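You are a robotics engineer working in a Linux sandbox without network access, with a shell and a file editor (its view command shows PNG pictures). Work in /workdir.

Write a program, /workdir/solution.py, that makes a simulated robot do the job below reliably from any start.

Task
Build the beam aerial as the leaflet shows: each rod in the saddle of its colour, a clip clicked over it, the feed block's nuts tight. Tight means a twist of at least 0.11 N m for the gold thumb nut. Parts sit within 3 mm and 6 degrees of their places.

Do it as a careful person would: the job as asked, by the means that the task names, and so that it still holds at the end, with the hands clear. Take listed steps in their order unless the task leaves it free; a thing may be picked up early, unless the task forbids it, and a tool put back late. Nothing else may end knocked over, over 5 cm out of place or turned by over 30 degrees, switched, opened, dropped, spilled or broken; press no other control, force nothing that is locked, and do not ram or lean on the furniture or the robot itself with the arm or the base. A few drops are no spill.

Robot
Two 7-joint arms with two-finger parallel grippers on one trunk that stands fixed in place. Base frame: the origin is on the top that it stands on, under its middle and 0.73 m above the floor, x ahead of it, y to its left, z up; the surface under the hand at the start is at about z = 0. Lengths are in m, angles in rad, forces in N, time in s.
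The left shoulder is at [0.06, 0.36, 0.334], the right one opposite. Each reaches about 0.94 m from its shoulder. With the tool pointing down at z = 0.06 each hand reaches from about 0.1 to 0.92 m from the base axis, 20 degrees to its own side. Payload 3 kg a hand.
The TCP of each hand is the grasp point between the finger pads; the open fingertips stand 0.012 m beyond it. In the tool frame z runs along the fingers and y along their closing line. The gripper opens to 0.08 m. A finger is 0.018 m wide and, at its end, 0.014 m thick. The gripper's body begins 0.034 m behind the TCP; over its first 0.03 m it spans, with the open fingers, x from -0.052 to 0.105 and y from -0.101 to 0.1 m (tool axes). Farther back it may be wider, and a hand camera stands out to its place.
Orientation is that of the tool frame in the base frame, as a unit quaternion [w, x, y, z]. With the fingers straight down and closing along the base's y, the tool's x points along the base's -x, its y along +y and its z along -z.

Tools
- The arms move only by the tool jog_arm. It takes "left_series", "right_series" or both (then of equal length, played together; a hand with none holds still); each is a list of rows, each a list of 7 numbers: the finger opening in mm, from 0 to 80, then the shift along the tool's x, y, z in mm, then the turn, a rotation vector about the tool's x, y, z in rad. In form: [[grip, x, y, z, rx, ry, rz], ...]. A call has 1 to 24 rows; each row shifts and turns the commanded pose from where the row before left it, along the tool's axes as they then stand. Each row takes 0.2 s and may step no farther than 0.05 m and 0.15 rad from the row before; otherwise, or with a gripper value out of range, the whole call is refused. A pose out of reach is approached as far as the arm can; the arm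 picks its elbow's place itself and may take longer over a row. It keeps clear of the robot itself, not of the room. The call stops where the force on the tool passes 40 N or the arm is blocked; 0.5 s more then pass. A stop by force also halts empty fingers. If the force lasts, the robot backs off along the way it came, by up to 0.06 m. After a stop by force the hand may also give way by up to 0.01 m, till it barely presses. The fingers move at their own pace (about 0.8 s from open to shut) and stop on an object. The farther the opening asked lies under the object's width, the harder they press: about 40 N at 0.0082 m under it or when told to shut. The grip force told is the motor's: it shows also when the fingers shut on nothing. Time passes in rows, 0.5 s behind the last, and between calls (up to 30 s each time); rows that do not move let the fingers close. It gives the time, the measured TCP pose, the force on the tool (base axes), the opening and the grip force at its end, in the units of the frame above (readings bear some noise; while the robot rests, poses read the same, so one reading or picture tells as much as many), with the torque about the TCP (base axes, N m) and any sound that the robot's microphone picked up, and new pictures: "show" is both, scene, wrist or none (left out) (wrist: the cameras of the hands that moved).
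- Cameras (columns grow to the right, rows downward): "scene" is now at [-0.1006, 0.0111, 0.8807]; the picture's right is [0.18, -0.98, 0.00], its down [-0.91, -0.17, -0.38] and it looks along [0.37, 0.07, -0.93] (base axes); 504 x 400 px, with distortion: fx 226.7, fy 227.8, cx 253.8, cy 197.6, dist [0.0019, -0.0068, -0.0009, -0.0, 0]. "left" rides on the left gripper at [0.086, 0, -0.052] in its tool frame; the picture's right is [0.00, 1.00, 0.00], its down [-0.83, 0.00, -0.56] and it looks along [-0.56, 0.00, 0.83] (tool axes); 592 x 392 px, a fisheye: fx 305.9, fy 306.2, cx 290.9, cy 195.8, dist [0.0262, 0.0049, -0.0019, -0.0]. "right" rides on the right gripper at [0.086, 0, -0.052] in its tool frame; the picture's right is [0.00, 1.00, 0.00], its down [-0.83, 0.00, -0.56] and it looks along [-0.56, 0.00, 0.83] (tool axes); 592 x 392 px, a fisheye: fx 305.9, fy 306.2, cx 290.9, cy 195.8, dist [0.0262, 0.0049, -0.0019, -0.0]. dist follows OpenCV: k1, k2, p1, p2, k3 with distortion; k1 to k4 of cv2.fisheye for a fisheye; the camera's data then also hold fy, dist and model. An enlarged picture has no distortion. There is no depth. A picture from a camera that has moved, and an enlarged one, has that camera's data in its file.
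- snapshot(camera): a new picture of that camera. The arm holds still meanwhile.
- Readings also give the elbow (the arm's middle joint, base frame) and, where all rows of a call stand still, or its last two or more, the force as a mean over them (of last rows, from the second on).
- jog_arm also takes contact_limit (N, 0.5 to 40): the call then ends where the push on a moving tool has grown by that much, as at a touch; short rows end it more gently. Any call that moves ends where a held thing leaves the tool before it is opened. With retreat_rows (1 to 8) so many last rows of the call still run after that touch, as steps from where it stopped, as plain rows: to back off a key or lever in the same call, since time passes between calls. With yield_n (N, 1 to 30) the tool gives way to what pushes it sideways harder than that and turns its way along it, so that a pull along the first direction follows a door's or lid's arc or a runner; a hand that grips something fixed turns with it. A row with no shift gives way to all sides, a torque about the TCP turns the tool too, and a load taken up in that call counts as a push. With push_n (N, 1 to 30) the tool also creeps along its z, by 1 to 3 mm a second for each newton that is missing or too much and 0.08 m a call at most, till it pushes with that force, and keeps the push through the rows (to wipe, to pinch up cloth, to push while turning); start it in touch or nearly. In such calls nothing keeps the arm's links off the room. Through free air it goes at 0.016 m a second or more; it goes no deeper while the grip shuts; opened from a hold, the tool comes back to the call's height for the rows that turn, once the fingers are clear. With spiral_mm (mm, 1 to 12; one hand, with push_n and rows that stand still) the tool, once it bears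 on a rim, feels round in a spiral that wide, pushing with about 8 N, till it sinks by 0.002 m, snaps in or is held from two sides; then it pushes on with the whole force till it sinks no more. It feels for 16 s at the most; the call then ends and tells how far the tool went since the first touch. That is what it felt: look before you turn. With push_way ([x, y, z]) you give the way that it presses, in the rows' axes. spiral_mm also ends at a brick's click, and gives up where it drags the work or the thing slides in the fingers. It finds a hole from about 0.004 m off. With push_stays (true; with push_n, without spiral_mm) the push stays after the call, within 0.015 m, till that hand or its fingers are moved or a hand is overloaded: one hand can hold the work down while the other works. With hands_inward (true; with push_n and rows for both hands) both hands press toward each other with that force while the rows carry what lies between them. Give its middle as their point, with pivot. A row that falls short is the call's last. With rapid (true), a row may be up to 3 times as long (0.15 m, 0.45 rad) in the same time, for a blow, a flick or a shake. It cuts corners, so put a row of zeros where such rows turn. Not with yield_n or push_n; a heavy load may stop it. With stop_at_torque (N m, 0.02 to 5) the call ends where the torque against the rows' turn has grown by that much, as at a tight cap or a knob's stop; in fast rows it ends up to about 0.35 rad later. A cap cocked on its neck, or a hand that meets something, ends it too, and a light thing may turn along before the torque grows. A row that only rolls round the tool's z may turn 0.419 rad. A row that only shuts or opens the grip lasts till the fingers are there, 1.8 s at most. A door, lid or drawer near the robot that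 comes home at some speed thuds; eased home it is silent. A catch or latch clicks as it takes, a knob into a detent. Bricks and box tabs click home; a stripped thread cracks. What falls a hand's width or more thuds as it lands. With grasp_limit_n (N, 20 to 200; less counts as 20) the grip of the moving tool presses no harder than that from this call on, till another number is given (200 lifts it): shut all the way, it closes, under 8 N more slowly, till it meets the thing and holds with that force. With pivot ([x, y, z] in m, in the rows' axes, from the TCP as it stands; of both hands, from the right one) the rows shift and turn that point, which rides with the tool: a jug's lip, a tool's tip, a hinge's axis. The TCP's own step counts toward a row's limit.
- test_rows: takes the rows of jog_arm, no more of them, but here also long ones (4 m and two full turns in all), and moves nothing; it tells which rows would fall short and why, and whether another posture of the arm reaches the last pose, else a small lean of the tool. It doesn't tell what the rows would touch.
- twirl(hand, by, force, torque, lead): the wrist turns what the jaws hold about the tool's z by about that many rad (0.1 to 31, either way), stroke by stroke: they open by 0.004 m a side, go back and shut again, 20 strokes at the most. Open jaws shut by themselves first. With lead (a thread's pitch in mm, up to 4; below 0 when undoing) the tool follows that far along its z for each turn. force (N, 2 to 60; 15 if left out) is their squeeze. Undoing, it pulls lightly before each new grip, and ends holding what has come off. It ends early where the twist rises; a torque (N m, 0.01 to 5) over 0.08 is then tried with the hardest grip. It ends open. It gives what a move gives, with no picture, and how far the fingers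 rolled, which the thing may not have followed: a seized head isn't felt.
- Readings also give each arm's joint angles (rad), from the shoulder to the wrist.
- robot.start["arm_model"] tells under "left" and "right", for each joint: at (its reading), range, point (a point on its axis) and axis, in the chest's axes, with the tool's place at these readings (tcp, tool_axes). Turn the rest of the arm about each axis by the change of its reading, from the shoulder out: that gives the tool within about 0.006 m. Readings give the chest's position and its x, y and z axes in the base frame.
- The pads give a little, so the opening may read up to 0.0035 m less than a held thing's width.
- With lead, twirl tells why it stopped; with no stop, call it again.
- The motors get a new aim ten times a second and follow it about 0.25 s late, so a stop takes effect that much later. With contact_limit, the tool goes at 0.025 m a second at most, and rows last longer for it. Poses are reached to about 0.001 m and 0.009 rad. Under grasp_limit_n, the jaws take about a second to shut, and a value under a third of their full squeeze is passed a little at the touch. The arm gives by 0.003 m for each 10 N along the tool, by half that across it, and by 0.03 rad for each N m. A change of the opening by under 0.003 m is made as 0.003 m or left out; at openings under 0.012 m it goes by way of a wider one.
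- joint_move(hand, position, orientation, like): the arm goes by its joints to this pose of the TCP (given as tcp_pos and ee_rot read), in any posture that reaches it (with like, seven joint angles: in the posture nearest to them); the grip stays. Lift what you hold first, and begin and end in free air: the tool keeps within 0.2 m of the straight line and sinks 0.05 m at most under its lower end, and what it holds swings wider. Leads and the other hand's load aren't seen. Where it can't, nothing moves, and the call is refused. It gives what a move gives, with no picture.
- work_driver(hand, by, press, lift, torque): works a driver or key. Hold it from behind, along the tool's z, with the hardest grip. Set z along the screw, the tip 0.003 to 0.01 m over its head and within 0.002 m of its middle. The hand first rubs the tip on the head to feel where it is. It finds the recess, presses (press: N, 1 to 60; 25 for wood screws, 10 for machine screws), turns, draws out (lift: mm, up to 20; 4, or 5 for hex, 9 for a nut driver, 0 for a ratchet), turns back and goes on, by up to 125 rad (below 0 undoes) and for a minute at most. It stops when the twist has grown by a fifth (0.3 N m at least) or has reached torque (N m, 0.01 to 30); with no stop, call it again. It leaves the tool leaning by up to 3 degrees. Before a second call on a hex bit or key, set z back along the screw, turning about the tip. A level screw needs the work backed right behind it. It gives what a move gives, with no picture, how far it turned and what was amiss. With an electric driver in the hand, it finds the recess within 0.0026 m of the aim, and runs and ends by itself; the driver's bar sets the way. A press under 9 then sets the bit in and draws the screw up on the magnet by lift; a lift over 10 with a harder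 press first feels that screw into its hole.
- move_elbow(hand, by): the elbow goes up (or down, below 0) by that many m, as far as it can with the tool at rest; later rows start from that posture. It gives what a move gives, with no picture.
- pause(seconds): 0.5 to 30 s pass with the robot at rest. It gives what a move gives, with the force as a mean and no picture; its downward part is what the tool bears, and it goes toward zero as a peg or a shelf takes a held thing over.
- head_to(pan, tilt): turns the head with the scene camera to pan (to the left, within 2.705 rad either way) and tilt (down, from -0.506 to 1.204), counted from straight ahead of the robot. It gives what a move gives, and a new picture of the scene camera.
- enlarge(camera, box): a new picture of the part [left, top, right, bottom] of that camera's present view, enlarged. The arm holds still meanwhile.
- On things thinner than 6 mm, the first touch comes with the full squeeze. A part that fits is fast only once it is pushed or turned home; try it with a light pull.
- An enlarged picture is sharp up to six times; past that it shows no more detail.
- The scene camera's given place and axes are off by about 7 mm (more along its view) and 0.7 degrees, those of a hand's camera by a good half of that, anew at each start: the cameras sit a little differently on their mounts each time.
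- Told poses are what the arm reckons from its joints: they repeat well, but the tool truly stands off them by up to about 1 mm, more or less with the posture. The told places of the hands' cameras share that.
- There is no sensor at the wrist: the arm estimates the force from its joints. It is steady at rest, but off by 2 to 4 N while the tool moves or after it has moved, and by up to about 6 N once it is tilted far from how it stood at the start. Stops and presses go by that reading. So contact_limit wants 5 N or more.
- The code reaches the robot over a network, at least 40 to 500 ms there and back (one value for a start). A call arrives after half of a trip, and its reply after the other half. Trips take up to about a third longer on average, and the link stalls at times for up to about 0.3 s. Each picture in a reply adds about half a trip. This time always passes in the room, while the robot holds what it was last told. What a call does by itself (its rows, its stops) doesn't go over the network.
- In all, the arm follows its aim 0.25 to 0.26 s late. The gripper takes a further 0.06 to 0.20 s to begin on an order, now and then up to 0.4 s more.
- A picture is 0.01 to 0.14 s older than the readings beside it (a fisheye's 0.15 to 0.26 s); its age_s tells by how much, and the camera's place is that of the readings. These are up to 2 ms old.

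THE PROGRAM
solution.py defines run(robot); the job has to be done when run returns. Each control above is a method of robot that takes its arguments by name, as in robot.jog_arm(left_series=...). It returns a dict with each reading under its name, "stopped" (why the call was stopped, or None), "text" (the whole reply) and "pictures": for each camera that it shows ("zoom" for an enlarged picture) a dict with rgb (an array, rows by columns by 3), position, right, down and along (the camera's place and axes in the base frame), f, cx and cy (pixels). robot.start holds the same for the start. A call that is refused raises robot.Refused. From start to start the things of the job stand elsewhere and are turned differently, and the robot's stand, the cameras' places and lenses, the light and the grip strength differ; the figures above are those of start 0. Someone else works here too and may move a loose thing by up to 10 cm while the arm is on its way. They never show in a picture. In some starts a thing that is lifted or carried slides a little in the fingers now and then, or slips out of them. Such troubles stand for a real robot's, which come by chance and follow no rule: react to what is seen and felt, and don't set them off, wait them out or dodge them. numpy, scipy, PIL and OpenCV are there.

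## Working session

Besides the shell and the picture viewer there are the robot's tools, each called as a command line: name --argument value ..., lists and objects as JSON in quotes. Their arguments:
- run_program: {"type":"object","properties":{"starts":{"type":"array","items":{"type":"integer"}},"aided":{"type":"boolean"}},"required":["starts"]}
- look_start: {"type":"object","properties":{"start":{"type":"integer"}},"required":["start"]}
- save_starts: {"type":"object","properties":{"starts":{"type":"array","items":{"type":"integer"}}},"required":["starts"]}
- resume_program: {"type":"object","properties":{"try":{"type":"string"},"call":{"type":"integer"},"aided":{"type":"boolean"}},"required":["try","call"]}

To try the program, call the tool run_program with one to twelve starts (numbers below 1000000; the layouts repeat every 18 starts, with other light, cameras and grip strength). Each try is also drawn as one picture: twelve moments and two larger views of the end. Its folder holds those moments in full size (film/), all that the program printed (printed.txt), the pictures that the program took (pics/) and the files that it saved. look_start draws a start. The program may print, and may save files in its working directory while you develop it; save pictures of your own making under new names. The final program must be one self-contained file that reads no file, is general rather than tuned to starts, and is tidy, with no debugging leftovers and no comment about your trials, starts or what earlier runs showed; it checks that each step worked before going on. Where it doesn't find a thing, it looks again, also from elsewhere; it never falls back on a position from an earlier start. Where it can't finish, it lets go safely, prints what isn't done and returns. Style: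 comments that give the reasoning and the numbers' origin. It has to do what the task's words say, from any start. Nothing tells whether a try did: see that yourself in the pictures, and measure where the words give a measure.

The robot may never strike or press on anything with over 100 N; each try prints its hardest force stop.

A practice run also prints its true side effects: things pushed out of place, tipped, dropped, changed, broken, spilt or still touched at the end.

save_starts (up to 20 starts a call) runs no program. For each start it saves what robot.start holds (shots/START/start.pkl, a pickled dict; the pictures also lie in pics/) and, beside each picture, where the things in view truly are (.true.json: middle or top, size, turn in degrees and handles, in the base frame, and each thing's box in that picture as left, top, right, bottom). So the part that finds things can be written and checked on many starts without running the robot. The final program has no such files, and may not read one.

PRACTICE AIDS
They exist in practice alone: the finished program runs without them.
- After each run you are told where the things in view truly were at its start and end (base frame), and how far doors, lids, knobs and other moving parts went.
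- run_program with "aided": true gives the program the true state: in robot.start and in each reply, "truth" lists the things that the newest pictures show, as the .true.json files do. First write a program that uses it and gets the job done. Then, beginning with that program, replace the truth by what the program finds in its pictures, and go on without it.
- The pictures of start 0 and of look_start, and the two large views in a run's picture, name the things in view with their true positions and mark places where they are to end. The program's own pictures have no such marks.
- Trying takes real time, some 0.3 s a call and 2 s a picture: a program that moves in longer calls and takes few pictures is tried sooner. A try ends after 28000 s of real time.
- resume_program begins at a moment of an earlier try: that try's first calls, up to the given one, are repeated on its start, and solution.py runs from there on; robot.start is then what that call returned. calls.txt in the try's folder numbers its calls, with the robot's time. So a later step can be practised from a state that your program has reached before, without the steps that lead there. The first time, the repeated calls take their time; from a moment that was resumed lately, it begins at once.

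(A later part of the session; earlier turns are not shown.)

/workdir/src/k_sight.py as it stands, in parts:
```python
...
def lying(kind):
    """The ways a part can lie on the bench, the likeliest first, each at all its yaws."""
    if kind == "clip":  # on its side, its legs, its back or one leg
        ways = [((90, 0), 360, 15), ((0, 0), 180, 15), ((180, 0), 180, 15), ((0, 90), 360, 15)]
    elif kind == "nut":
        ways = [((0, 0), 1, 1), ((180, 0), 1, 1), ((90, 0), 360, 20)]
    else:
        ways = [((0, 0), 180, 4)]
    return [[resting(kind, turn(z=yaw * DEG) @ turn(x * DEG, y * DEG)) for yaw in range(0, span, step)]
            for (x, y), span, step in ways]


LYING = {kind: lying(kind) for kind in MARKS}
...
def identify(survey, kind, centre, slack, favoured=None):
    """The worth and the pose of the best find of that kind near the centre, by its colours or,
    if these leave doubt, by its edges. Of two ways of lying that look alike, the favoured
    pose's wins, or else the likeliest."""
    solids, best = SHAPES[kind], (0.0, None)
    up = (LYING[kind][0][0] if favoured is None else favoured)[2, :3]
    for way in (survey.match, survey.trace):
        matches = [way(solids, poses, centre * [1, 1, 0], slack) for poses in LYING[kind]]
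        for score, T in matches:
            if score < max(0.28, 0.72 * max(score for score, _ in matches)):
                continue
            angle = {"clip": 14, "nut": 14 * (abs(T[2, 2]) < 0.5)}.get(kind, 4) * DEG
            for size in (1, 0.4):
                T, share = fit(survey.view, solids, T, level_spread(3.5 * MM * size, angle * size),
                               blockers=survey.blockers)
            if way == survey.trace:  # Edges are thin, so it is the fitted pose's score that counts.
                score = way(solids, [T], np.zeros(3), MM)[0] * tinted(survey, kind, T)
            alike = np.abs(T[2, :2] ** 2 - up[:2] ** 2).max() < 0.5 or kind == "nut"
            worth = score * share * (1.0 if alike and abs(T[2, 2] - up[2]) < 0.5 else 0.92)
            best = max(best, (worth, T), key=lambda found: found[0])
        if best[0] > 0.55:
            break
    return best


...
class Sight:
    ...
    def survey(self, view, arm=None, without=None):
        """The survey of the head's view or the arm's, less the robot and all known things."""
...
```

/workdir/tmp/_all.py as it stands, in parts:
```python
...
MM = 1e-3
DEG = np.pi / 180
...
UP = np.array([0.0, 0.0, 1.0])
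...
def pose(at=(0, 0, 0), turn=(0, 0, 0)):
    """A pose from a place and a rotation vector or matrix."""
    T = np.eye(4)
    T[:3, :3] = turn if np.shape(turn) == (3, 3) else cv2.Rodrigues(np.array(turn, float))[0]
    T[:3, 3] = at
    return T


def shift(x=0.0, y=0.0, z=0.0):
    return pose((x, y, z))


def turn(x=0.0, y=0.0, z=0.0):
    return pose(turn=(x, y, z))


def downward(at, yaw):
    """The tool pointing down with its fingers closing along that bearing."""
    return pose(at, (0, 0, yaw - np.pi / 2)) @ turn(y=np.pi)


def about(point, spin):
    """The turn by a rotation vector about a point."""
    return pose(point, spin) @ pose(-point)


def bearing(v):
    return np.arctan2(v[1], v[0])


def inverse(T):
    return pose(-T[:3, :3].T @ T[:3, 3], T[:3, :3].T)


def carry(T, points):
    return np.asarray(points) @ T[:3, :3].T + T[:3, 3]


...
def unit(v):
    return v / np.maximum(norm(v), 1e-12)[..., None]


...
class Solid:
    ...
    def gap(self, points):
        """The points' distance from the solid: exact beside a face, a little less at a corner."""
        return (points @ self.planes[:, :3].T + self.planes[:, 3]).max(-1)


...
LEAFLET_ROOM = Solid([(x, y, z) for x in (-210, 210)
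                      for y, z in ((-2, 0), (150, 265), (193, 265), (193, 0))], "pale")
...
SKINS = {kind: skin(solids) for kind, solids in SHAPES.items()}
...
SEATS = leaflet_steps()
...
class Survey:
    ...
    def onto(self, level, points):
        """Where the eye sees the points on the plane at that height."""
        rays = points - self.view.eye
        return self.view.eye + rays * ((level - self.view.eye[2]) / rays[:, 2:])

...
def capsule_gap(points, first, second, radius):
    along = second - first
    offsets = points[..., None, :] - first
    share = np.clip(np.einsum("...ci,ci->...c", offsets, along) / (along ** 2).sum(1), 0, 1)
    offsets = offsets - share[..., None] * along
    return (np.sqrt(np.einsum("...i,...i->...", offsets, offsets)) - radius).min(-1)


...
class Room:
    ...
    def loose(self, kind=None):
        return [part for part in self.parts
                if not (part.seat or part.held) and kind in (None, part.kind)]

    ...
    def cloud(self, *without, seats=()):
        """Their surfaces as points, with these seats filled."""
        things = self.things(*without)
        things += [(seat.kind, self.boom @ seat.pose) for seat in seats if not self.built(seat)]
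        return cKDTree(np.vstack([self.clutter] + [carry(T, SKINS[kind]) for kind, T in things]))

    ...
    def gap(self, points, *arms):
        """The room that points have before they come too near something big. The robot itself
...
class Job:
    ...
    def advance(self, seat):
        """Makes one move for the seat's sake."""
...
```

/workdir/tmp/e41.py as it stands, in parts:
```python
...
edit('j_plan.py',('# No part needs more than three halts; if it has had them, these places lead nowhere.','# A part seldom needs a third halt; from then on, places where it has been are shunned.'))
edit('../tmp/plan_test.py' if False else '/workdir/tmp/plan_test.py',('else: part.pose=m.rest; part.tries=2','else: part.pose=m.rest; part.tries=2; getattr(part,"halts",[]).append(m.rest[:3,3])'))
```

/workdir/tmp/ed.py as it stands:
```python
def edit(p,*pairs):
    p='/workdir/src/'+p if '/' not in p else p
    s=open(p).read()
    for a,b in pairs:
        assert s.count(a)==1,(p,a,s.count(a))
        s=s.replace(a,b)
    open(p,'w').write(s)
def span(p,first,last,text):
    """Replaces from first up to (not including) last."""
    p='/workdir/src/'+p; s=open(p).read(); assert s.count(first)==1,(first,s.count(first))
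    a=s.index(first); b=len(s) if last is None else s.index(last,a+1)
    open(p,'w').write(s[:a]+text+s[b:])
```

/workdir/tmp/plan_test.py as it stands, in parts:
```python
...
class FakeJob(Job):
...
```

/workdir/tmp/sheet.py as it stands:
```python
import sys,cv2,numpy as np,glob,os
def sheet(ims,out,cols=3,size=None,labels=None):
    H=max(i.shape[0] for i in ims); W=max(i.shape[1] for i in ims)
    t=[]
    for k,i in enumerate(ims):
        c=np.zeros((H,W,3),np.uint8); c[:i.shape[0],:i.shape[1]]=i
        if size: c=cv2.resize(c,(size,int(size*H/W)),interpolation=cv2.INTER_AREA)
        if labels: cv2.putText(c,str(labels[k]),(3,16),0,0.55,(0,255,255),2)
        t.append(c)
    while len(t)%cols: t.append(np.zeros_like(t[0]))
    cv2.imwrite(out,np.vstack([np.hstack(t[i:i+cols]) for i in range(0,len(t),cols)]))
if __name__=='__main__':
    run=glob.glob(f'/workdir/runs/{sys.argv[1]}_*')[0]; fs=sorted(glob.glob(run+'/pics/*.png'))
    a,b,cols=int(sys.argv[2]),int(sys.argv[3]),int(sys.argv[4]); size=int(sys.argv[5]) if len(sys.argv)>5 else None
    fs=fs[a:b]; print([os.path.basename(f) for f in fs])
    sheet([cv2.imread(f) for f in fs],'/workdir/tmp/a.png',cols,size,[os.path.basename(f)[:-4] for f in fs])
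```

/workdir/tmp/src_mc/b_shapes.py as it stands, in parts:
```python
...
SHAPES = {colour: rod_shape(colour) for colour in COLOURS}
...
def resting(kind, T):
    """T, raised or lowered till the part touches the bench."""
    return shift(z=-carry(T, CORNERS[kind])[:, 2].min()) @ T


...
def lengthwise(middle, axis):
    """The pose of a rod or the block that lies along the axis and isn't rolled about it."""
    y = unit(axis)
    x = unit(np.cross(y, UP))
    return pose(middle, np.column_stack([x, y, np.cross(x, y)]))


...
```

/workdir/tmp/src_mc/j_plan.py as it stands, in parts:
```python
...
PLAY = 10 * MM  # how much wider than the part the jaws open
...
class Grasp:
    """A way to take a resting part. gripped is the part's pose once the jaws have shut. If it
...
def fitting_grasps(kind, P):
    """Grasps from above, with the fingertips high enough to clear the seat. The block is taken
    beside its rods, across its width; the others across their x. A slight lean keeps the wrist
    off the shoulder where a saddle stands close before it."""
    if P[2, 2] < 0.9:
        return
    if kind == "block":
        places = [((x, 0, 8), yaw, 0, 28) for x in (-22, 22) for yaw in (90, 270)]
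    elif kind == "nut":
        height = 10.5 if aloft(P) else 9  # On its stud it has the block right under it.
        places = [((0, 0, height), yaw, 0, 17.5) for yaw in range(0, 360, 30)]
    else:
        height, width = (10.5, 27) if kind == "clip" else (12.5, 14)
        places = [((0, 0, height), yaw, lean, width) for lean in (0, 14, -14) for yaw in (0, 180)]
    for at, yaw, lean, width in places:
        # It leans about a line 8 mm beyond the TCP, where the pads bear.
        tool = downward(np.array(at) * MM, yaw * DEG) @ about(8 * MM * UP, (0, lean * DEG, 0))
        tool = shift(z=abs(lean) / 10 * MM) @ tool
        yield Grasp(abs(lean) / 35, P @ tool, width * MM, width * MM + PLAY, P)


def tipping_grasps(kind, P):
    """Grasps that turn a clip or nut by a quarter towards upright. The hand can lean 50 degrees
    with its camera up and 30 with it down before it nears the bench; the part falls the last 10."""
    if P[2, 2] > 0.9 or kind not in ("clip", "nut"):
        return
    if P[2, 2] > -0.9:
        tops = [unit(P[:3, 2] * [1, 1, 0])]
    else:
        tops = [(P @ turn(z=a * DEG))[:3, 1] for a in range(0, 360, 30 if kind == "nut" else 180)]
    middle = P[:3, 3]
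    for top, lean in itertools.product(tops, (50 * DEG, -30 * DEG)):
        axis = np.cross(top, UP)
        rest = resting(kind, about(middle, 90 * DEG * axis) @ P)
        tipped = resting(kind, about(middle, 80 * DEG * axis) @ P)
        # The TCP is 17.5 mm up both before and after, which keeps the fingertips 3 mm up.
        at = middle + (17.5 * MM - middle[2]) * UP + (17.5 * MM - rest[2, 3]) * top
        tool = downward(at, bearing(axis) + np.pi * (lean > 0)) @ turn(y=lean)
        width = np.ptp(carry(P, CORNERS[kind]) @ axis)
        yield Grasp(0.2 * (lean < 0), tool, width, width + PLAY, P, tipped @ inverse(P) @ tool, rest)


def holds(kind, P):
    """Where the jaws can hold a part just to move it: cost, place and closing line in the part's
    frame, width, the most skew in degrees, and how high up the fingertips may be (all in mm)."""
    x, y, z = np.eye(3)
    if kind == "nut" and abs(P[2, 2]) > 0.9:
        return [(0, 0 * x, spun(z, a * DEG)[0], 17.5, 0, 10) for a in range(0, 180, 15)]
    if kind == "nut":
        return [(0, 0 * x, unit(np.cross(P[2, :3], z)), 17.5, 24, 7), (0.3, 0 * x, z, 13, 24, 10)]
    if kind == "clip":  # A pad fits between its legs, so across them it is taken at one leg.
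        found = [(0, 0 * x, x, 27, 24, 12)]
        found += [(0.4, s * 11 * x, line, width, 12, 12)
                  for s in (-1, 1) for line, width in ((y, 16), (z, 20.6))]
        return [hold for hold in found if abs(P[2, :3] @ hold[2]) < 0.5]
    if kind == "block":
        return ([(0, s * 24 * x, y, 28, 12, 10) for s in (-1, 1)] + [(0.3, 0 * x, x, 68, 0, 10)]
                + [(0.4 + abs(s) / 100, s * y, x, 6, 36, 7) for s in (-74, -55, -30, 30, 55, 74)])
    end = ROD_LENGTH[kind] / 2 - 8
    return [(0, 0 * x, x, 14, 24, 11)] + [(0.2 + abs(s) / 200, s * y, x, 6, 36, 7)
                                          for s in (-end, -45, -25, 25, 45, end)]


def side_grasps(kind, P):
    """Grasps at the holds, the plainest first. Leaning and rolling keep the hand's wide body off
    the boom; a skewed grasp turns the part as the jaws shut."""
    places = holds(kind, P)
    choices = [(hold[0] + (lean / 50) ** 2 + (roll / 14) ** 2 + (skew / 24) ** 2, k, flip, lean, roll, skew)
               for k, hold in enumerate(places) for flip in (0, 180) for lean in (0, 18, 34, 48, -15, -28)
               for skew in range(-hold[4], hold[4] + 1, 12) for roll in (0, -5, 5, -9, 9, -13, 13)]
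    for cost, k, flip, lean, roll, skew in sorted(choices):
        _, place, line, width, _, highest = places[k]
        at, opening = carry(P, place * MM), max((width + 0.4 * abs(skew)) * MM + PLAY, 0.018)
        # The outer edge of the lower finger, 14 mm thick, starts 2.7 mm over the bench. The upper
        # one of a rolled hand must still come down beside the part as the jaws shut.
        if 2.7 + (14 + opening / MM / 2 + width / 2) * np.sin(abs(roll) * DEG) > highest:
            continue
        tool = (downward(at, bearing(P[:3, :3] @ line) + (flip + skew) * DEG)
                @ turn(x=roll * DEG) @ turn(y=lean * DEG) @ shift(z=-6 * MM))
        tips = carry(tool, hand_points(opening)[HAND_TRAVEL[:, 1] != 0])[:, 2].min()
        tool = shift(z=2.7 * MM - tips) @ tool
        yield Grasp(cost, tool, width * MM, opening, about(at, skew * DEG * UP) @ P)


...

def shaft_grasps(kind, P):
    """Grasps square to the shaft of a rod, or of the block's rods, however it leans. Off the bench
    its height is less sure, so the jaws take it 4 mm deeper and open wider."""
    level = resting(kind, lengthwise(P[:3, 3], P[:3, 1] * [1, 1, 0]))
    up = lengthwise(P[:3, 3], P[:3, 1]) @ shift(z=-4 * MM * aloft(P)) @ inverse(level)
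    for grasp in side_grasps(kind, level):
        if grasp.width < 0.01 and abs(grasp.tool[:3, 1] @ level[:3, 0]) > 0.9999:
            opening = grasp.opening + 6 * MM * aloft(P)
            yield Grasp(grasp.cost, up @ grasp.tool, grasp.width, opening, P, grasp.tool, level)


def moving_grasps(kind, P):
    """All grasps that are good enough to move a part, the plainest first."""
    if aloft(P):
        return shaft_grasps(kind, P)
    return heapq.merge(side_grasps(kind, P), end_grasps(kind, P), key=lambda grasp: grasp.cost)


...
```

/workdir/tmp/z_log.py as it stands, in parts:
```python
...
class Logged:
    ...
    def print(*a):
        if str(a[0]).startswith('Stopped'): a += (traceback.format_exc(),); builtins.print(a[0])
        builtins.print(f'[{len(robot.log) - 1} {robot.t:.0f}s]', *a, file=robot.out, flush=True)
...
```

View /workdir/pics/a.png

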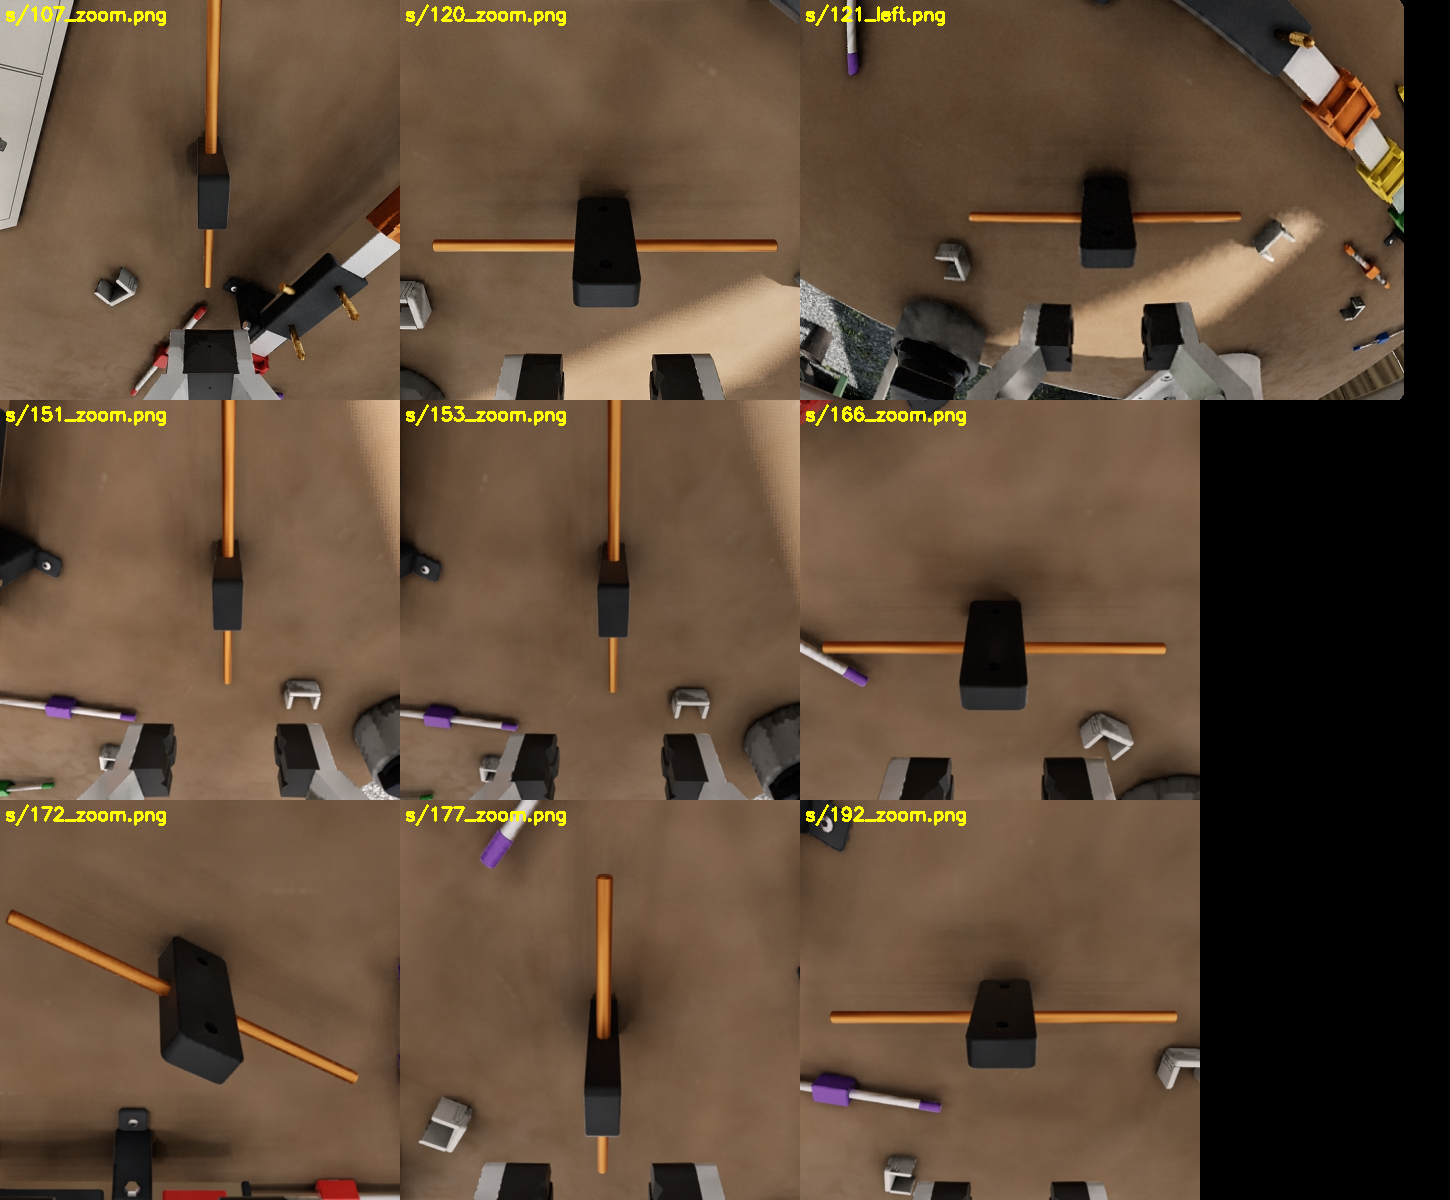

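```bash
cd /workdir/tmp; ls *.py *.sh | tr '\n' ' '; cat mk.sh; cat z_log.py; cat dev.py | head -70; ls z_*
```

```text
_all.py ba.py base.py cmp.py cprobe.py csheet.py d.sh dbg.py det.py dev.py draw.py drops.py e41.py e42.py e43.py e44.py e70.py e71.py e72.py ed.py exam.py f.sh final.sh g.sh layouts.py mk.sh mk_layouts.py mont.py o.sh pics.py plan_test.py proto.py s1.py sb.sh sheet.py showlog.py solution_017.py states.py t30.py t31.py t32.py t33.py t34.py t35.py t36.py t37.py t38.py t40.py t41.py t42.py t43.py t44.py t50.py t51.py t52.py t53.py t54.py t55.py t56.py t57.py t58.py t59.py t60.py t61.py t70.py t71.py t72.py t73.py t_loop.py t_loop2.py t_loop3.py t_mc.py t_mc2.py t_mc3.py t_near.py t_tw.py t_tw2.py tri.py vis.py z_exp.py z_log.py z_rake.py z_square.py z_stress.py #!/bin/sh
# usage: mk.sh extra files...  -> solution.py
cd /workdir; cat src/*.py "$@" > solution.py; python3 -c "import ast;ast.parse(open('solution.py').read())" && wc -l solution.py


import pickle, sys, time, traceback
np.set_printoptions(precision=4, suppress=True, linewidth=200)
class Logged:
    def __init__(s, robot):
        s._r, s.start, s.Refused, s.log, s.t = robot, robot.start, robot.Refused, [], 0
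        s.out = open('out.txt', 'w'); s.cpu = time.process_time()
        s.log.append(('start', {}, s._strip(robot.start)))
    def _strip(s, r):
        r = dict(r)
        if 'pictures' in r: r['pictures'] = {c: {k: v for k, v in p.items() if k != 'rgb'} for c, p in r['pictures'].items()}
        return r
    def save(s): pickle.dump(s.log, open('log.pkl', 'wb')); s.out.flush()
    def __getattr__(s, name):
        def call(**kw):
            cpu = time.process_time() - s.cpu
            try: r = getattr(s._r, name)(**kw)
            except s.Refused as e:
                s.log.append((name, kw, 'REFUSED ' + str(e))); print('   REFUSED', name, str(e)[:150]); raise
            s.t = r.get('t', s.t); s.log.append((name, kw, dict(s._strip(r), cpu=cpu))); s.cpu = time.process_time()
            if len(s.log) % 50 == 0: s.save()
            extra = [l for l in r['text'].split('\n') if not l.startswith(('left', 'right', 't:', 'chest', 'head', 'stops so far'))]
            if extra and name != 'enlarge': print('   .', name, ' | '.join(extra)[:260])
            return r
        return call
_run = run
def run(robot):
    global print
    robot = Logged(robot)
    import builtins
    def print(*a):
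        if str(a[0]).startswith('Stopped'): a += (traceback.format_exc(),); builtins.print(a[0])
        builtins.print(f'[{len(robot.log) - 1} {robot.t:.0f}s]', *a, file=robot.out, flush=True)
    try: _run(robot)
    except Exception:
        print(traceback.format_exc()); builtins.print(traceback.format_exc()[-300:])
    finally:
        import resource; print('memory MB', resource.getrusage(0).ru_maxrss >> 10); robot.save()
import sys,glob,pickle,json,os,time
import numpy as np, cv2
np.set_printoptions(precision=4,suppress=True,linewidth=170)
sys.path.insert(0,'/workdir/tmp')
from sheet import sheet
def source(upto='zz'):
    return ''.join(open(f).read() for f in sorted(glob.glob(os.environ.get('SRC','/workdir/src')+'/*.py')) if os.path.basename(f)<=upto+'zzz')
def load(g,upto='zz'):
    open('/workdir/tmp/_all.py','w').write(source(upto))
    exec(compile(source(upto),'/workdir/tmp/_all.py','exec'),g)
def log(run):
    return pickle.load(open(sorted(glob.glob(f'/workdir/runs/{run}_*' if '_' not in run else f'/workdir/runs/{run}'))[0]+'/log.pkl','rb'))
def overlay(g,view,things,k=1,blockers=()):
    im=cv2.resize(view.rgb[...,::-1],None,fx=k,fy=k,interpolation=cv2.INTER_CUBIC).copy()
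    for solids,T in things:
        P,n,o=g['edges_seen'](view,solids,T,blockers)
        uv=(view.project(g['carry'](T,P))+0.5)*k-0.5
        for (u,v),oo in zip(uv,o): cv2.circle(im,(int(u*16),int(v*16)),20,(255,0,255) if oo else (255,128,0),-1,cv2.LINE_AA,4)
    return im
class Replay:
    """Gives back the logged replies of a run, in order."""
    class Refused(Exception): pass
    def __init__(s,run):
        s.dir=sorted(glob.glob(f'/workdir/runs/{run}*'))[0]; s.log=pickle.load(open(s.dir+'/log.pkl','rb')); s.k=0
        nums=sorted({int(os.path.basename(f).split('_')[0]) for f in glob.glob(s.dir+'/pics/*.png')})
        s.num=dict(zip([k for k,(n,a,r) in enumerate(s.log) if not isinstance(r,str) and r.get('pictures')],nums)); s.start=s.reply(0)
    def reply(s,k):
        r=s.log[k][2]
        if isinstance(r,str): raise s.Refused(r)
        r=dict(r)
        if r.get('pictures'):
            r['pictures']={c:dict(p,rgb=s.rgb(k,c)) for c,p in r['pictures'].items()}
        return r
    def rgb(s,k,c):
        return cv2.imread(f'{s.dir}/pics/{s.num[k]:03d}_{c}.png')[...,::-1].copy()
    def seek(s,name,after=0,**kw):
        s.k=next(k for k,(n,a,r) in enumerate(s.log) if k>after and n==name and all(a.get(x)==y for x,y in kw.items()))-1
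    def __getattr__(s,name):
        def call(**kw):
            s.k+=1
            if s.k>=len(s.log): raise EOFError('end of log')
            assert s.log[s.k][0]==name,(s.k,name,s.log[s.k][0])
            return s.reply(s.k)
        return call
z_exp.py
z_log.py
z_rake.py
z_square.py
z_stress.py
```

```bash
cd /workdir/tmp; cp -r ../src src_042; grep -n "aloft(" ../src/*.py | cut -c1-170; head -30 z_rake.py; cat ed.py
```

```text
../src/b_shapes.py:170:def aloft(T):
../src/j_plan.py:36:        height = 10.5 if aloft(P) else 9  # On its stud it has the block right under it.
../src/j_plan.py:123:    up = lengthwise(P[:3, 3], P[:3, 1]) @ shift(z=-4 * MM * aloft(P)) @ inverse(level)
../src/j_plan.py:126:            opening = grasp.opening + 6 * MM * aloft(P)
../src/j_plan.py:132:    if aloft(P):
../src/j_plan.py:194:        need = 0 if P is self.part.pose and aloft(P) else min(margin + 2.5 * MM, at_rest - 0.5 * MM)
../src/j_plan.py:423:        if aloft(P):
../src/k_sight.py:313:    def find_aloft(self, kind):
../src/k_sight.py:322:            if not aloft(T) or abs(norm(b - a) / 2 - ends.middle[1]) > 0.4 * ends.reach:
../src/k_sight.py:344:            self.find_aloft(kind)
../src/k_sight.py:422:        if aloft(expected):  # About 0.7 of its outline is borne out if it is there.
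../src/m_job.py:102:        if aloft(target.pose) or room.leeway(target.pose[:3, 3]) > 0.08:
../src/m_job.py:180:        if part.kind == "nut" and aloft(part.pose):  # It has caught on its thread and won't lift off.


# Practice only: rakes the small parts that lie nearest to the boom.
def rake_test(self):
    room = self.room
    for n in range(5):
        self.find_lost()
        for part in sorted(room.loose('clip') + room.loose('nut'), key=lambda p: room.leeway(p.pose[:3, 3]))[:3]:
            if room.leeway(part.pose[:3, 3]) > 0.085: return
            rods = [p for p in room.loose() if p.kind in COLOURS][::-1]
            try:
                if any(self.attempt(lambda: self.planner(rod).raking_move(part)) for rod in rods[:3]): break
            except Setback as e:
                print('setback', e.args[0])
                self.empty_hands()
                break
    self.find_lost()
Job.build = rake_test
def edit(p,*pairs):
    p='/workdir/src/'+p if '/' not in p else p
    s=open(p).read()
    for a,b in pairs:
        assert s.count(a)==1,(p,a,s.count(a))
        s=s.replace(a,b)
    open(p,'w').write(s)
def span(p,first,last,text):
    """Replaces from first up to (not including) last."""
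    p='/workdir/src/'+p; s=open(p).read(); assert s.count(first)==1,(first,s.count(first))
    a=s.index(first); b=len(s) if last is None else s.index(last,a+1)
    open(p,'w').write(s[:a]+text+s[b:])
```

```bash
cd /workdir/tmp; python3 - <<'E'
from ed import edit, span
edit('b_shapes.py', ('''def aloft(T):
    """Whether a part lies on the aerial. On the bench, none has its middle over 14 mm up."""
    return T[2, 3] > 0.016
''','''def on_end(kind, T):
    """Whether it is the block standing on one end, its middle 34 mm up, as it may after a fall."""
    return kind == "block" and abs(T[2, 0]) > 0.97 and T[2, 3] < 0.04


def aloft(kind, T):
    """Whether a part lies on the aerial. Lying on the bench, none has its middle over 14 mm up."""
    return T[2, 3] > 0.016 and not on_end(kind, T)
'''))
span('j_plan.py','def tipping_grasps','def holds','''def tipping_grasps(kind, P):
    """Grasps that turn a clip, a nut or the block by a quarter towards upright. The hand can lean 50
    degrees with its camera up and 30 with it down before it nears the bench; the part falls the last 10."""
    if on_end(kind, P):  # Its two faces are alike.
        ways = [(alike, alike[:3, 2]) for alike in (P, P @ turn(y=np.pi))]
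    elif P[2, 2] > 0.9 or kind not in ("clip", "nut"):
        return
    elif P[2, 2] > -0.9:
        ways = [(P, P[:3, 2])]
    else:
        ways = [(P, (P @ turn(z=a * DEG))[:3, 1]) for a in range(0, 360, 30 if kind == "nut" else 180)]
    # With the TCP 17.5 mm up, the fingertips are 3 mm up. The block is taken 25 mm above its rods.
    middle, height = P[:3, 3], 59 * MM if kind == "block" else 17.5 * MM
    for (P, top), lean in itertools.product(ways, (50 * DEG, -30 * DEG)):
        top = unit(top * [1, 1, 0])
        axis = np.cross(top, UP)
        rest = resting(kind, about(middle, 90 * DEG * axis) @ P)
        tipped = resting(kind, about(middle, 80 * DEG * axis) @ P)
        at = middle + (height - middle[2]) * UP + (17.5 * MM - rest[2, 3]) * top
        tool = downward(at, bearing(axis) + np.pi * (lean > 0)) @ turn(y=lean)
        width = np.ptp(carry(P, SHAPES[kind][0].hull) @ axis)
        yield Grasp(0.2 * (lean < 0), tool, width, width + PLAY, P, tipped @ inverse(P) @ tool, rest)


''')
span('j_plan.py','def shaft_grasps','    return heapq.merge','''def shaft_grasps(kind, P):
    """Grasps square to the shaft of a rod, or of the block's rods, however it leans. Off the bench
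    its height is less sure, so the jaws take it 4 mm deeper and open wider."""
    level = resting(kind, lengthwise(P[:3, 3], P[:3, 1] * [1, 1, 0]))
    up = lengthwise(P[:3, 3], P[:3, 1]) @ shift(z=-4 * MM * aloft(kind, P)) @ inverse(level)
    for grasp in side_grasps(kind, level):
        if grasp.width < 0.01 and abs(grasp.tool[:3, 1] @ level[:3, 0]) > 0.9999:
            opening = grasp.opening + 6 * MM * aloft(kind, P)
            flat = () if on_end(kind, P) else (grasp.tool, level)
            yield Grasp(grasp.cost, up @ grasp.tool, grasp.width, opening, P, *flat)


def moving_grasps(kind, P):
    """All grasps that are good enough to move a part, the plainest first."""
    if aloft(kind, P) or on_end(kind, P):
        return shaft_grasps(kind, P)
''')
edit('j_plan.py', ('10.5 if aloft(P) else','10.5 if aloft(kind, P) else'),
 ('''        need = 0 if P is self.part.pose and aloft(P) else min(margin + 2.5 * MM, at_rest - 0.5 * MM)
''','''        on_top = P is self.part.pose and aloft(self.kind, P)
        need = 0 if on_top else min(margin + 2.5 * MM, at_rest - 0.5 * MM)
'''),
 ('''        if aloft(P):
            return True''','''        if aloft(self.kind, P):
            return True'''))
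edit('k_sight.py', ('if not aloft(T) or','if not aloft(kind, T) or'), ('if aloft(expected):','if aloft(kind, expected):'),
 ('''    else:
        ways = [((0, 0), 180, 4)]
''','''    else:  # The block can also stand on one end.
        ways = [((0, 0), 180, 4)] + [((0, 90), 180, 4)] * (kind == "block")
'''),
 ('''    for way in (survey.match, survey.trace):
        matches = [way(solids, poses, centre * [1, 1, 0], slack) for poses in LYING[kind]]
''','''    # Each way of lying is looked for where the line of sight has the height of its middle.
    spots = [survey.onto(poses[0][2, 3], centre[None])[0] * [1, 1, 0] for poses in LYING[kind]]
    for way in (survey.match, survey.trace):
        matches = [way(solids, poses, spot, slack) for poses, spot in zip(LYING[kind], spots)]
'''))
edit('m_job.py', ('if aloft(target.pose)','if aloft(target.kind, target.pose)'), ('and aloft(part.pose):  # It has caught on its thread and won\'t lift off.','and aloft("nut", part.pose):  # It has caught on its thread and won\'t lift off.'))
E
cd /workdir; tmp/mk.sh tmp/z_log.py; cat tmp/exam.py | head -60; sed -n 1,60p tmp/plan_test.py
```

```text
2785 solution.py
"""All logged close looks at loose parts, for testing identify."""
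from vis import *
import re
NUM=r'-?\d+\.?\d*(?:e-?\d+)?'
def cases():
    out=[]
    for d in sorted(glob.glob('/workdir/runs/019_*')+glob.glob('/workdir/runs/02[0-9]_*')):
        run=d.split('/')[-1]; built=[]; prior=None
        if not os.path.exists(f'/workdir/tmp/st/{run}.pkl'): continue
        for l in open(d+'/out.txt'):
            m=re.match(r'\[(\d+) \d+s\] (.*)',l)
            if not m: continue
            k,t=int(m[1]),m[2]
            if t.startswith('BUILT'): built.append(t[6:].strip())
            if t.startswith('MOVE'): prior=np.array(re.findall(NUM,re.findall(r'\[([^\]]*)\]',t)[-2]),float)
            if t.startswith('examine'):
                w=t.split(); arr=[np.array(re.findall(NUM,x),float) for x in re.findall(r'\[([^\]]*)\]',t)]
                out.append(dict(run=run,k=k,kind=w[1],worth=float(w[3]),prior=prior,at=prior+arr[0]*MM if arr else None,up=arr[1] if arr else None,built=list(built),how='examine'))
            if t.startswith('doubt'):
                w=t.split(); out.append(dict(run=run,k=k,kind=w[1],worth=None,first=float(w[2]),prior=np.array(re.findall(NUM,re.findall(r'\[([^\]]*)\]',t)[0]),float),at=None,up=None,built=list(built),how='doubt'))
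            if t.startswith('found') and out and out[-1]['how']=='doubt' and out[-1]['run']==run and out[-1]['k']==k-1:
                arr=[np.array(re.findall(NUM,x),float) for x in re.findall(r'\[([^\]]*)\]',t)]
                if norm(arr[0]-out[-1]['prior'])<0.02: out[-1].update(worth=float(t.split()[2]),at=arr[0],up=arr[1])
    for c in out: c['k']+=c['how']=='doubt'
    return out
_R={}
def survey_of(c):
    run,k=c['run'],c['k']
    if run not in _R: _R.clear(); _R[run]=(Replay(run),pickle.load(open(f'/workdir/tmp/st/{run}.pkl','rb'))); _R[run]+=(Job(_R[run][0]),)
    R,s,job=_R[run]; S=job.sight
    job.room.boom,job.room.leaflet,S.fix,S.table=s['boom'],s['leaflet'],s['fix']['scene'],s['table']['scene']
    r=next(r for n,a,r in R.log[k::-1] if not isinstance(r,str) and 'left_tcp_pos' in r)
    for a in job.arms: a.note(r); a.fix,a.table,a.boom=s['fix'][a.hand],s['table'][a.hand],s['booms'][a.hand]
    job.room.parts=[]
    for seat in SEATS:
        if seat.name in c['built']: p=Part(seat.kind,job.room.boom@seat.pose); p.seat=seat; job.room.parts.append(p)
    cam=R.log[k][1]['camera']; arm=job.arms[HANDS.index(cam)] if cam in HANDS else None
    return S.survey(View(list(R.reply(k)['pictures'].values())[0],arm.fix if arm else S.fix),arm)
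def evaluate(c):
    S=survey_of(c); t=time.time()
    fav=None
    if c['how']=='examine' and c['kind']=='clip' and c['up'] is not None and c['worth']>0.3:
        fav=next(w[0] for w in LYING['clip'] if np.abs(np.abs(w[0][2,:3])-np.abs(c['up'])).max()<0.5 and abs(w[0][2,2]-c['up'][2])<0.5)
    w,T=identify(S,c['kind'],c['prior'],0.014 if c['how']=='examine' else 0.008,fav)
    ring=float(S.on_bench(SHAPES[c['kind']],T)) if T is not None else 0
    return dict(c,ring=ring,new=w,T=T,cpu=time.time()-t)
if __name__=='__main__':
    from multiprocessing import Pool
    C=[c for c in cases() if c['kind'] in sys.argv[2].split(',') or sys.argv[2]=='all']
    with Pool(2) as p: out=p.map(evaluate,C,chunksize=20)
    pickle.dump(out,open(sys.argv[1],'wb')); print(len(out),np.mean([c['cpu'] for c in out]))
import sys; sys.path.insert(0,'/workdir/tmp')
from dev import *
load(globals())
LAY=pickle.load(open('/workdir/tmp/layouts.pkl','rb'))
if not any(k=='yellow' for k,T in LAY[11]['parts']): LAY[11]['parts'].append(('yellow',pose((0.156,-0.564,0.007),(0,0,1.0))))
if sum(k=='nut' for k,T in LAY[12]['parts'])<2: LAY[12]['parts'].append(('nut',pose((0.147,0,0.007))))
class Fake:
    class Refused(Exception): pass
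    def __init__(s,n): s.start=pickle.load(open(f'/workdir/shots/{n}/start.pkl','rb'))
class FakeBench:
    def __init__(s,room): s.room=room
    def ok(s,P,r):
        room=s.room; loc=carry(inverse(room.boom),P); yc=(inverse(room.boom)@room.leaflet)[0,3]
        return (room.wall_gap(P)>r)&(room.wall_gap(P)<0.83-r)&(np.abs(loc[:,0]-yc)<0.55)&(capsule_gap(P,*room.trunk)>r)&(LEAFLET_ROOM.gap(carry(inverse(room.leaflet),P))>r)&(P[:,0]>0)
    def spots(s):
        g=np.array([(x,y,0) for x in np.arange(0,0.8,0.03) for y in np.arange(-0.75,0.75,0.03)]); return g[s.ok(g,0.06)]
    def to_edge(s,P):
        room=s.room; loc=carry(inverse(room.boom),P); w=room.wall_gap(P); return np.min([w,0.86-w,0.65-np.abs(loc[:,0]+0.012)],0)
    def bears(s,P): return s.ok(P,0.03).all()
class FakeJob(Job):
    def __init__(s,n,parts=None):
        super().__init__(Fake(n)); L=LAY[n]; room=s.room
        room.boom=L['boom']; room.leaflet=L['leaflet']@shift(y=-0.095); room.parts=[Part(k,resting(k,T)) for k,T in parts or L['parts']]
        for a in s.arms: a.choose_park()
        for a in s.arms: a.joints=a.park; a.tcp=a.chain.forward(a.park)[0]
        s.sight.bench=FakeBench(room); s.out=[]; s.stats=dict(moves=0,vias=0,fail=0,travel=0)
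        s.sight.search=lambda *a: None
    def forget(s,near=None): raise RuntimeError('stuck')
    def trav(s,a,q):
        for arm,goal in((a.other,a.other.park),(a,q)):
            if np.abs(arm.joints-goal).max()>0.01:
                r=next(filter(None,(arm.route(goal,k) for k in range(3))),None)
                if not r: s.out.append('NOROUTE'); r=[goal]; s.stats['fail']+=1
                s.stats['vias']+=len(r)-1
                if arm.load:
                    P=arm.chain.forward(np.vstack([np.linspace(a,b,10) for a,b in zip([arm.joints]+r,r)]))[0][:,:3,3]; s.stats['high']=max(s.stats.get('high',0),1000*P[:,2].max()); s.stats['edge']=min(s.stats.get('edge',999),1000*s.sight.bench.to_edge(P).min()); s.stats['len']=s.stats.get('len',0)+100*norm(np.diff(P,axis=0)).sum()
                for v in r: s.stats['travel']+=1.1+1.5*np.abs(v-arm.joints).max(); arm.joints=v
                arm.tcp=arm.chain.forward(arm.joints)[0]
    def carry_out(s,m,replan,seat):
        a,part=m.arm,m.part; a.opening=m.grasp.opening; s.trav(a,m.joints)
        q=a.traced(a.joints,m.way_in[-1],m.way_in[::-1][1:]+m.way_out,0.0)
        if q is None: s.out.append('TRACE'); s.stats['fail']+=1
        else: a.joints=q
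        a.load,a.grip,a.width=part,m.grasp.grip,m.grasp.width; s.trav(a,m.next_joints); a.load=None
        t=m.grasp.tool; lean=np.arcsin(t[2,0])/DEG; roll=np.arcsin(t[2,1])/DEG; slide=norm((m.way_out[1]-m.way_out[0])[:3,3])/MM; skew=apart(part.pose,m.grasp.gripped)[1]/DEG
        tip=m.seated is None and m.rest[2,2]>part.pose[2,2]+.5
        s.out.append(f"{part.kind[:3]}{a.hand[0].upper()}{'+' if m.seated is not None else '^' if tip else '>'}{m.cost:.1f}"+(f'/l{lean:.0f}' if abs(lean)>1 and not tip else '')+(f'/r{roll:.0f}' if abs(roll)>1 else '')+(f'/k{skew:.0f}' if skew>1 else '')+(f'/s{slide:.0f}' if slide>1 else ''))
        if m.sweep: m.sweep.target.pose=pose(m.sweep.end-m.sweep.target.pose[:3,3])@m.sweep.target.pose; s.out.append('rake'); part.seat=None
        if m.seated is not None: part.seat=seat; part.pose=s.room.boom@m.seated
        else: part.pose=m.rest; part.tries=2; getattr(part,"halts",[]).append(m.rest[:3,3])
        s.stats['moves']+=1
def play(n,parts=None):
    job=FakeJob(n,parts); t=time.time()
    try: job.build()
    except (Setback,RuntimeError) as e:
        seat=next(x for x in SEATS if not job.room.built(x)); job.out.append(f'FAIL {seat.name} {[p.pose[:2,3].round(3) for p in job.room.loose(seat.kind)]}')
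    job.stats['cpu']=time.time()-t
    print(n,{k:round(v) for k,v in job.stats.items()},' '.join(o for o in job.out if o.isupper() or 'FAIL' in o),flush=True); return job
if __name__=='__main__':
    for n in map(int,sys.argv[1:]): play(n)
```

```bash
cd /workdir/tmp; export OMP_NUM_THREADS=1 OPENBLAS_NUM_THREADS=1; cat > t_end.py <<'E'
import sys; sys.argv, args = sys.argv[:1], sys.argv[1:]
exec(open('/workdir/tmp/plan_test.py').read().replace("if __name__=='__main__':","if 0:"))
for seed in range(int(args[0]),int(args[1])):
    rng=np.random.default_rng(seed); n=seed%18
    job=FakeJob(n); room=job.room
    block=room.loose('block')[0]
    while True:
        at=carry(room.boom,(rng.uniform(-.35,.35),rng.uniform(-.25,.22),0))
        T=resting('block',pose(at,(0,0,rng.uniform(0,6.3)))@turn(y=np.pi/2))
        pts=carry(T,SKINS['block'])
        if room.cloud(block).query(pts)[0].min()>0.004 and capsule_gap(pts,*room.trunk).min()>0 and LEAFLET_ROOM.gap(carry(inverse(room.leaflet),pts)).min()>0: break
    block.pose=T; t=time.time(); res='ok'
    try:
        for k in range(8):
            if block.seat: break
            job.advance(SEATS[0])
        else: res='LOOP'
    except (Setback,RuntimeError,AttributeError) as e: res='FAIL '+str(e)
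    print(seed,n,(inverse(room.boom)@T)[:2,3].round(2),res,' '.join(job.out),round(time.time()-t),flush=True)
E
(timeout 500 python3 t_end.py 0 30 | grep -v '^ ' | grep '^[0-9]' > e1.txt &  timeout 500 python3 t_end.py 30 60 | grep '^[0-9]' > e2.txt; wait); cat e1.txt e2.txt
```

```text
0 0 [ 0.1  -0.12] ok bloR^0.2 bloR+0.3 1
1 1 [ 0.31 -0.1 ] ok bloR^0.4/k180 bloR+0.3 1
2 2 [-0.17 -0.11] ok bloR^0.8/k180 bloR+0.2 1
3 3 [-0.29 -0.14] ok bloL^0.3 bloL+0.2 2
4 4 [0.03 0.17] ok bloL^0.7 bloL+0.3 1
5 5 [0.21 0.13] ok bloL^0.5 bloL+0.2 1
6 6 [ 0.12 -0.09] ok bloR^0.2/k180/s25 bloR+0.2 1
7 7 [-0.19 -0.11] ok bloL^0.1 bloL+0.1 1
8 8 [0.2  0.16] ok bloL^0.5 bloL+0.3 1
9 9 [ 0.26 -0.12] ok bloR^0.2/k180 bloR+0.2 1
10 10 [ 0.32 -0.15] FAIL neither hand can get at the part cliL>0.8/l18 TRACE bluR>2.0/l-15 7
11 11 [-0.33 -0.18] ok bloL^0.2 bloL+0.3 1
12 12 [ 0.12 -0.2 ] ok bloL>1.0 bloL^0.2 bloL+0.4 1
13 13 [0.26 0.15] ok bloR^0.3/k180 bloR+0.1 1
14 14 [ 0.23 -0.08] ok bloR^0.3/k180 bloR+0.3 1
15 15 [0.13 0.13] ok bloL^0.3 bloL+0.3 2
16 16 [ 0.21 -0.16] ok oraR>1.6/l34/r-5 nutL>0.8/l-15 cliL>1.4/l-28/r-5/k12 bluR>0.7/l18/s25 redL>1.2 rake bloL^0.5/k180/s25 bloL+0.3 18
17 17 [ 0.24 -0.17] ok bloR^0.5/k180 bloR+0.5 1
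18 0 [-0.26 -0.1 ] ok bloL^0.4 bloL+0.2 1
19 1 [-0.31 -0.1 ] FAIL neither hand can get at the part redL>1.3/l-28 rake greL>0.5/l-28 16
20 2 [ 0.02 -0.06] ok bloL^0.5/k180/s25 bloL+0.1 1
21 3 [-0.05 -0.2 ] ok bloL^0.3 bloL+0.2 1
22 4 [-0.09 -0.16] ok bloR^0.3 bloR+0.3 1
23 5 [-0.21 -0.15] ok bloL^0.3 bloL+0.3 1
24 6 [-0.12 -0.06] ok bloR^0.5/k180/s25 bloR+0.3 1
25 7 [-0.24 -0.25] ok bloL>2.2/l48 bloR^0.6 bloR+0.2 1
26 8 [-0.01 -0.14] ok bloR^0.2 bloR+0.3 1
27 9 [ 0.14 -0.1 ] ok bloR^0.2 bloR+0.2 1
28 10 [0.25 0.17] ok bloR^0.3 bloR+0.4 1
29 11 [-0.07 -0.07] ok bloL^0.5 bloL+0.2 1
30 12 [ 0.06 -0.13] ok bloR^0.2/k180 bloR+0.2 1
31 13 [-0.31 -0.17] ok bloL^0.1 bloL+0.2 1
32 14 [-0.12  0.07] ok bloL^0.7/k180 bloL+0.3 1
33 15 [ 0.01 -0.14] ok bloR^0.2 bloR+0.3 1
34 16 [0.27 0.17] ok bloR>0.9 bloR^0.5 bloR+0.2 2
35 17 [ 0.31 -0.2 ] ok bloR>3.7/l48 bloR^0.1 bloR+0.3 2
36 0 [-0.07  0.07] ok bloR^0.8 bloR+0.2 1
37 1 [0.14 0.06] ok bloR^0.4 bloR+0.3 2
38 2 [-0.01 -0.13] ok bloR^0.3/k180 bloR+0.2 1
39 3 [-0.24 -0.14] ok bloL^0.2 bloL+0.4 1
40 4 [0.16 0.08] ok bloL^0.5 bloL+0.3 1
41 5 [0.23 0.15] FAIL neither hand can get at the part oraR>0.2 cliR>0.6 6
42 6 [ 0.14 -0.21] ok bloL^0.4 bloL+0.3 1
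43 7 [ 0.11 -0.23] ok bloR^0.1 bloR+0.3 1
44 8 [-0.26 -0.13] ok bloL^0.2/k180 bloL+0.4 1
45 9 [0.21 0.03] ok bloR>1.0/l18/s25 bloR^0.5/k180 bloR+0.3 1
46 10 [0.17 0.16] ok bloL^0.6 bloL+0.2 1
47 11 [-0.28  0.2 ] ok bloR^0.3 bloR+0.1 1
48 12 [-0.08  0.03] ok cliR>0.9/l-15/r5 cliR>0.5 purR>0.6/s25 redR>0.9/l18 rake bloR^1.0 bloR+0.2 10
49 13 [-0.27  0.17] ok bloL^0.2/k180 bloL+0.2 1
50 14 [0.2  0.14] ok bloL^0.4 bloL+0.2 1
51 15 [ 0.31 -0.11] ok bloR^0.2/k180 bloR+0.3 1
52 16 [-0.35  0.01] ok bloL^0.2 bloL+0.4 1
53 17 [-0.34  0.09] ok bloL^0.2/k180 bloL+0.2 1
54 0 [ 0.05 -0.21] ok bloL^0.3/k180 bloL+0.4 1
55 1 [0.23 0.16] ok bloR^0.6/k180 bloR+0.2 0
56 2 [-0.17 -0.24] ok bloR^0.3/k180 bloR+0.3 1
57 3 [-0.11 -0.16] ok bloR^0.3/k180 bloR+0.2 1
58 4 [-0.2   0.15] FAIL neither hand can get at the part cliL>0.4/l-15 cliL>0.3 8
59 5 [0.06 0.14] ok bloL^0.4/k180 bloL+0.2 1
```

```bash
cd /workdir/tmp; export OMP_NUM_THREADS=1 OPENBLAS_NUM_THREADS=1; python3 - <<'E'
from ed import edit, span
edit('j_plan.py', ('''            flat = () if on_end(kind, P) else (grasp.tool, level)
            yield Grasp(grasp.cost, up @ grasp.tool, grasp.width, opening, P, *flat)
''','''            yield Grasp(grasp.cost, up @ grasp.tool, grasp.width, opening, P, grasp.tool, level)
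'''), ('if aloft(kind, P) or on_end(kind, P):','if aloft(kind, P):'),
('''    if kind == "block":
        return ([(0, s * 24''','''    if on_end(kind, P):
        return [(0, 0 * x, y, 28, 0, 14), (0, 0 * x, z, 14, 0, 14)]
    if kind == "block":
        return ([(0, s * 24'''),
('''    the boom; a skewed grasp turns the part as the jaws shut."""
    places = holds(kind, P)
''','''    the boom; a skewed grasp turns the part as the jaws shut. Of the block on its end, only the top
    18 mm count."""
    places, floor = holds(kind, P), 50 * MM * on_end(kind, P)
'''),
('tool = shift(z=2.7 * MM - tips) @ tool','tool = shift(z=floor + 2.7 * MM - tips) @ tool'))
E
(timeout 500 python3 t_end.py 0 60 | grep '^[0-9]' > e1.txt &  timeout 500 python3 t_end.py 60 120 | grep '^[0-9]' > e2.txt; wait); cat e1.txt e2.txt | grep '>\|FAIL\|LOOP'; cat e1.txt e2.txt | wc -l
```

```text
10 10 [ 0.32 -0.15] FAIL neither hand can get at the part cliL>0.8/l18 TRACE bluR>2.0/l-15 9
12 12 [ 0.12 -0.2 ] ok bloL>0.3 bloL^0.2 bloL+0.4 1
16 16 [ 0.21 -0.16] ok oraR>1.6/l34/r-5 nutL>0.8/l-15 cliL>1.4/l-28/r-5/k12 bluR>0.7/l18/s25 redL>1.2 rake bloL^0.5/k180/s25 bloL+0.3 18
19 1 [-0.31 -0.1 ] FAIL neither hand can get at the part redL>1.3/l-28 rake greL>0.5/l-28 18
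25 7 [-0.24 -0.25] ok bloL>0.8/l18/r-9 bloL^0.3 bloL+0.4 2
34 16 [0.27 0.17] ok bloR>0.2 bloR^0.5 bloR+0.2 1
35 17 [ 0.31 -0.2 ] ok cliR>2.2/l34/r5 TRACE yelR>1.6/l34 cliL>1.0/l-15/k12 cliL>1.7/l18/r-5 yelL>2.8/l34 rake bloR^0.5 bloR+0.3 26
41 5 [0.23 0.15] FAIL neither hand can get at the part oraR>0.2 cliR>0.6 24
45 9 [0.21 0.03] ok bloR>0.4/l18/r-5/s25 bloR^0.6/k180 bloR+0.3 1
48 12 [-0.08  0.03] ok bloL>0.2/s50 bloL^0.3 bloL+0.4 31
58 4 [-0.2   0.15] FAIL neither hand can get at the part cliL>0.4/l-15 cliL>0.3 27
70 16 [-0.2  -0.25] ok bloR>0.6/l18 bloR^0.2/k180 bloR+0.3 2
73 1 [ 0.34 -0.15] ok yelL>0.4/r-5 cliL>0.8/l-15 oraL>0.2/l-15 cliR^0.7 redL>1.4 rake bloL^0.4 bloL+0.8 11
78 6 [ 0.24 -0.08] ok bloL>0.6/l-15/r5 bloL^0.6/k180 bloL+0.3 2
80 8 [ 0.17 -0.24] ok cliL>1.7/l-28/r5/k12/s25 cliL>2.6/l-28/r-5/k12 cliL>0.2 purL>0.1 redL>0.7 rake bloL^0.5 bloL+0.3 11
96 6 [0.16 0.09] ok bloL>0.2 bloL^0.4/k180 bloL+0.4 2
109 1 [0.35 0.21] ok bloR>0.2 bloR^0.2/k180 bloR+0.2 1
114 6 [ 0.16 -0.18] FAIL neither hand can get at the part cliL>0.3 cliL>1.0/l-15/r-5/k12 bluL>0.1/s50 14
120
```

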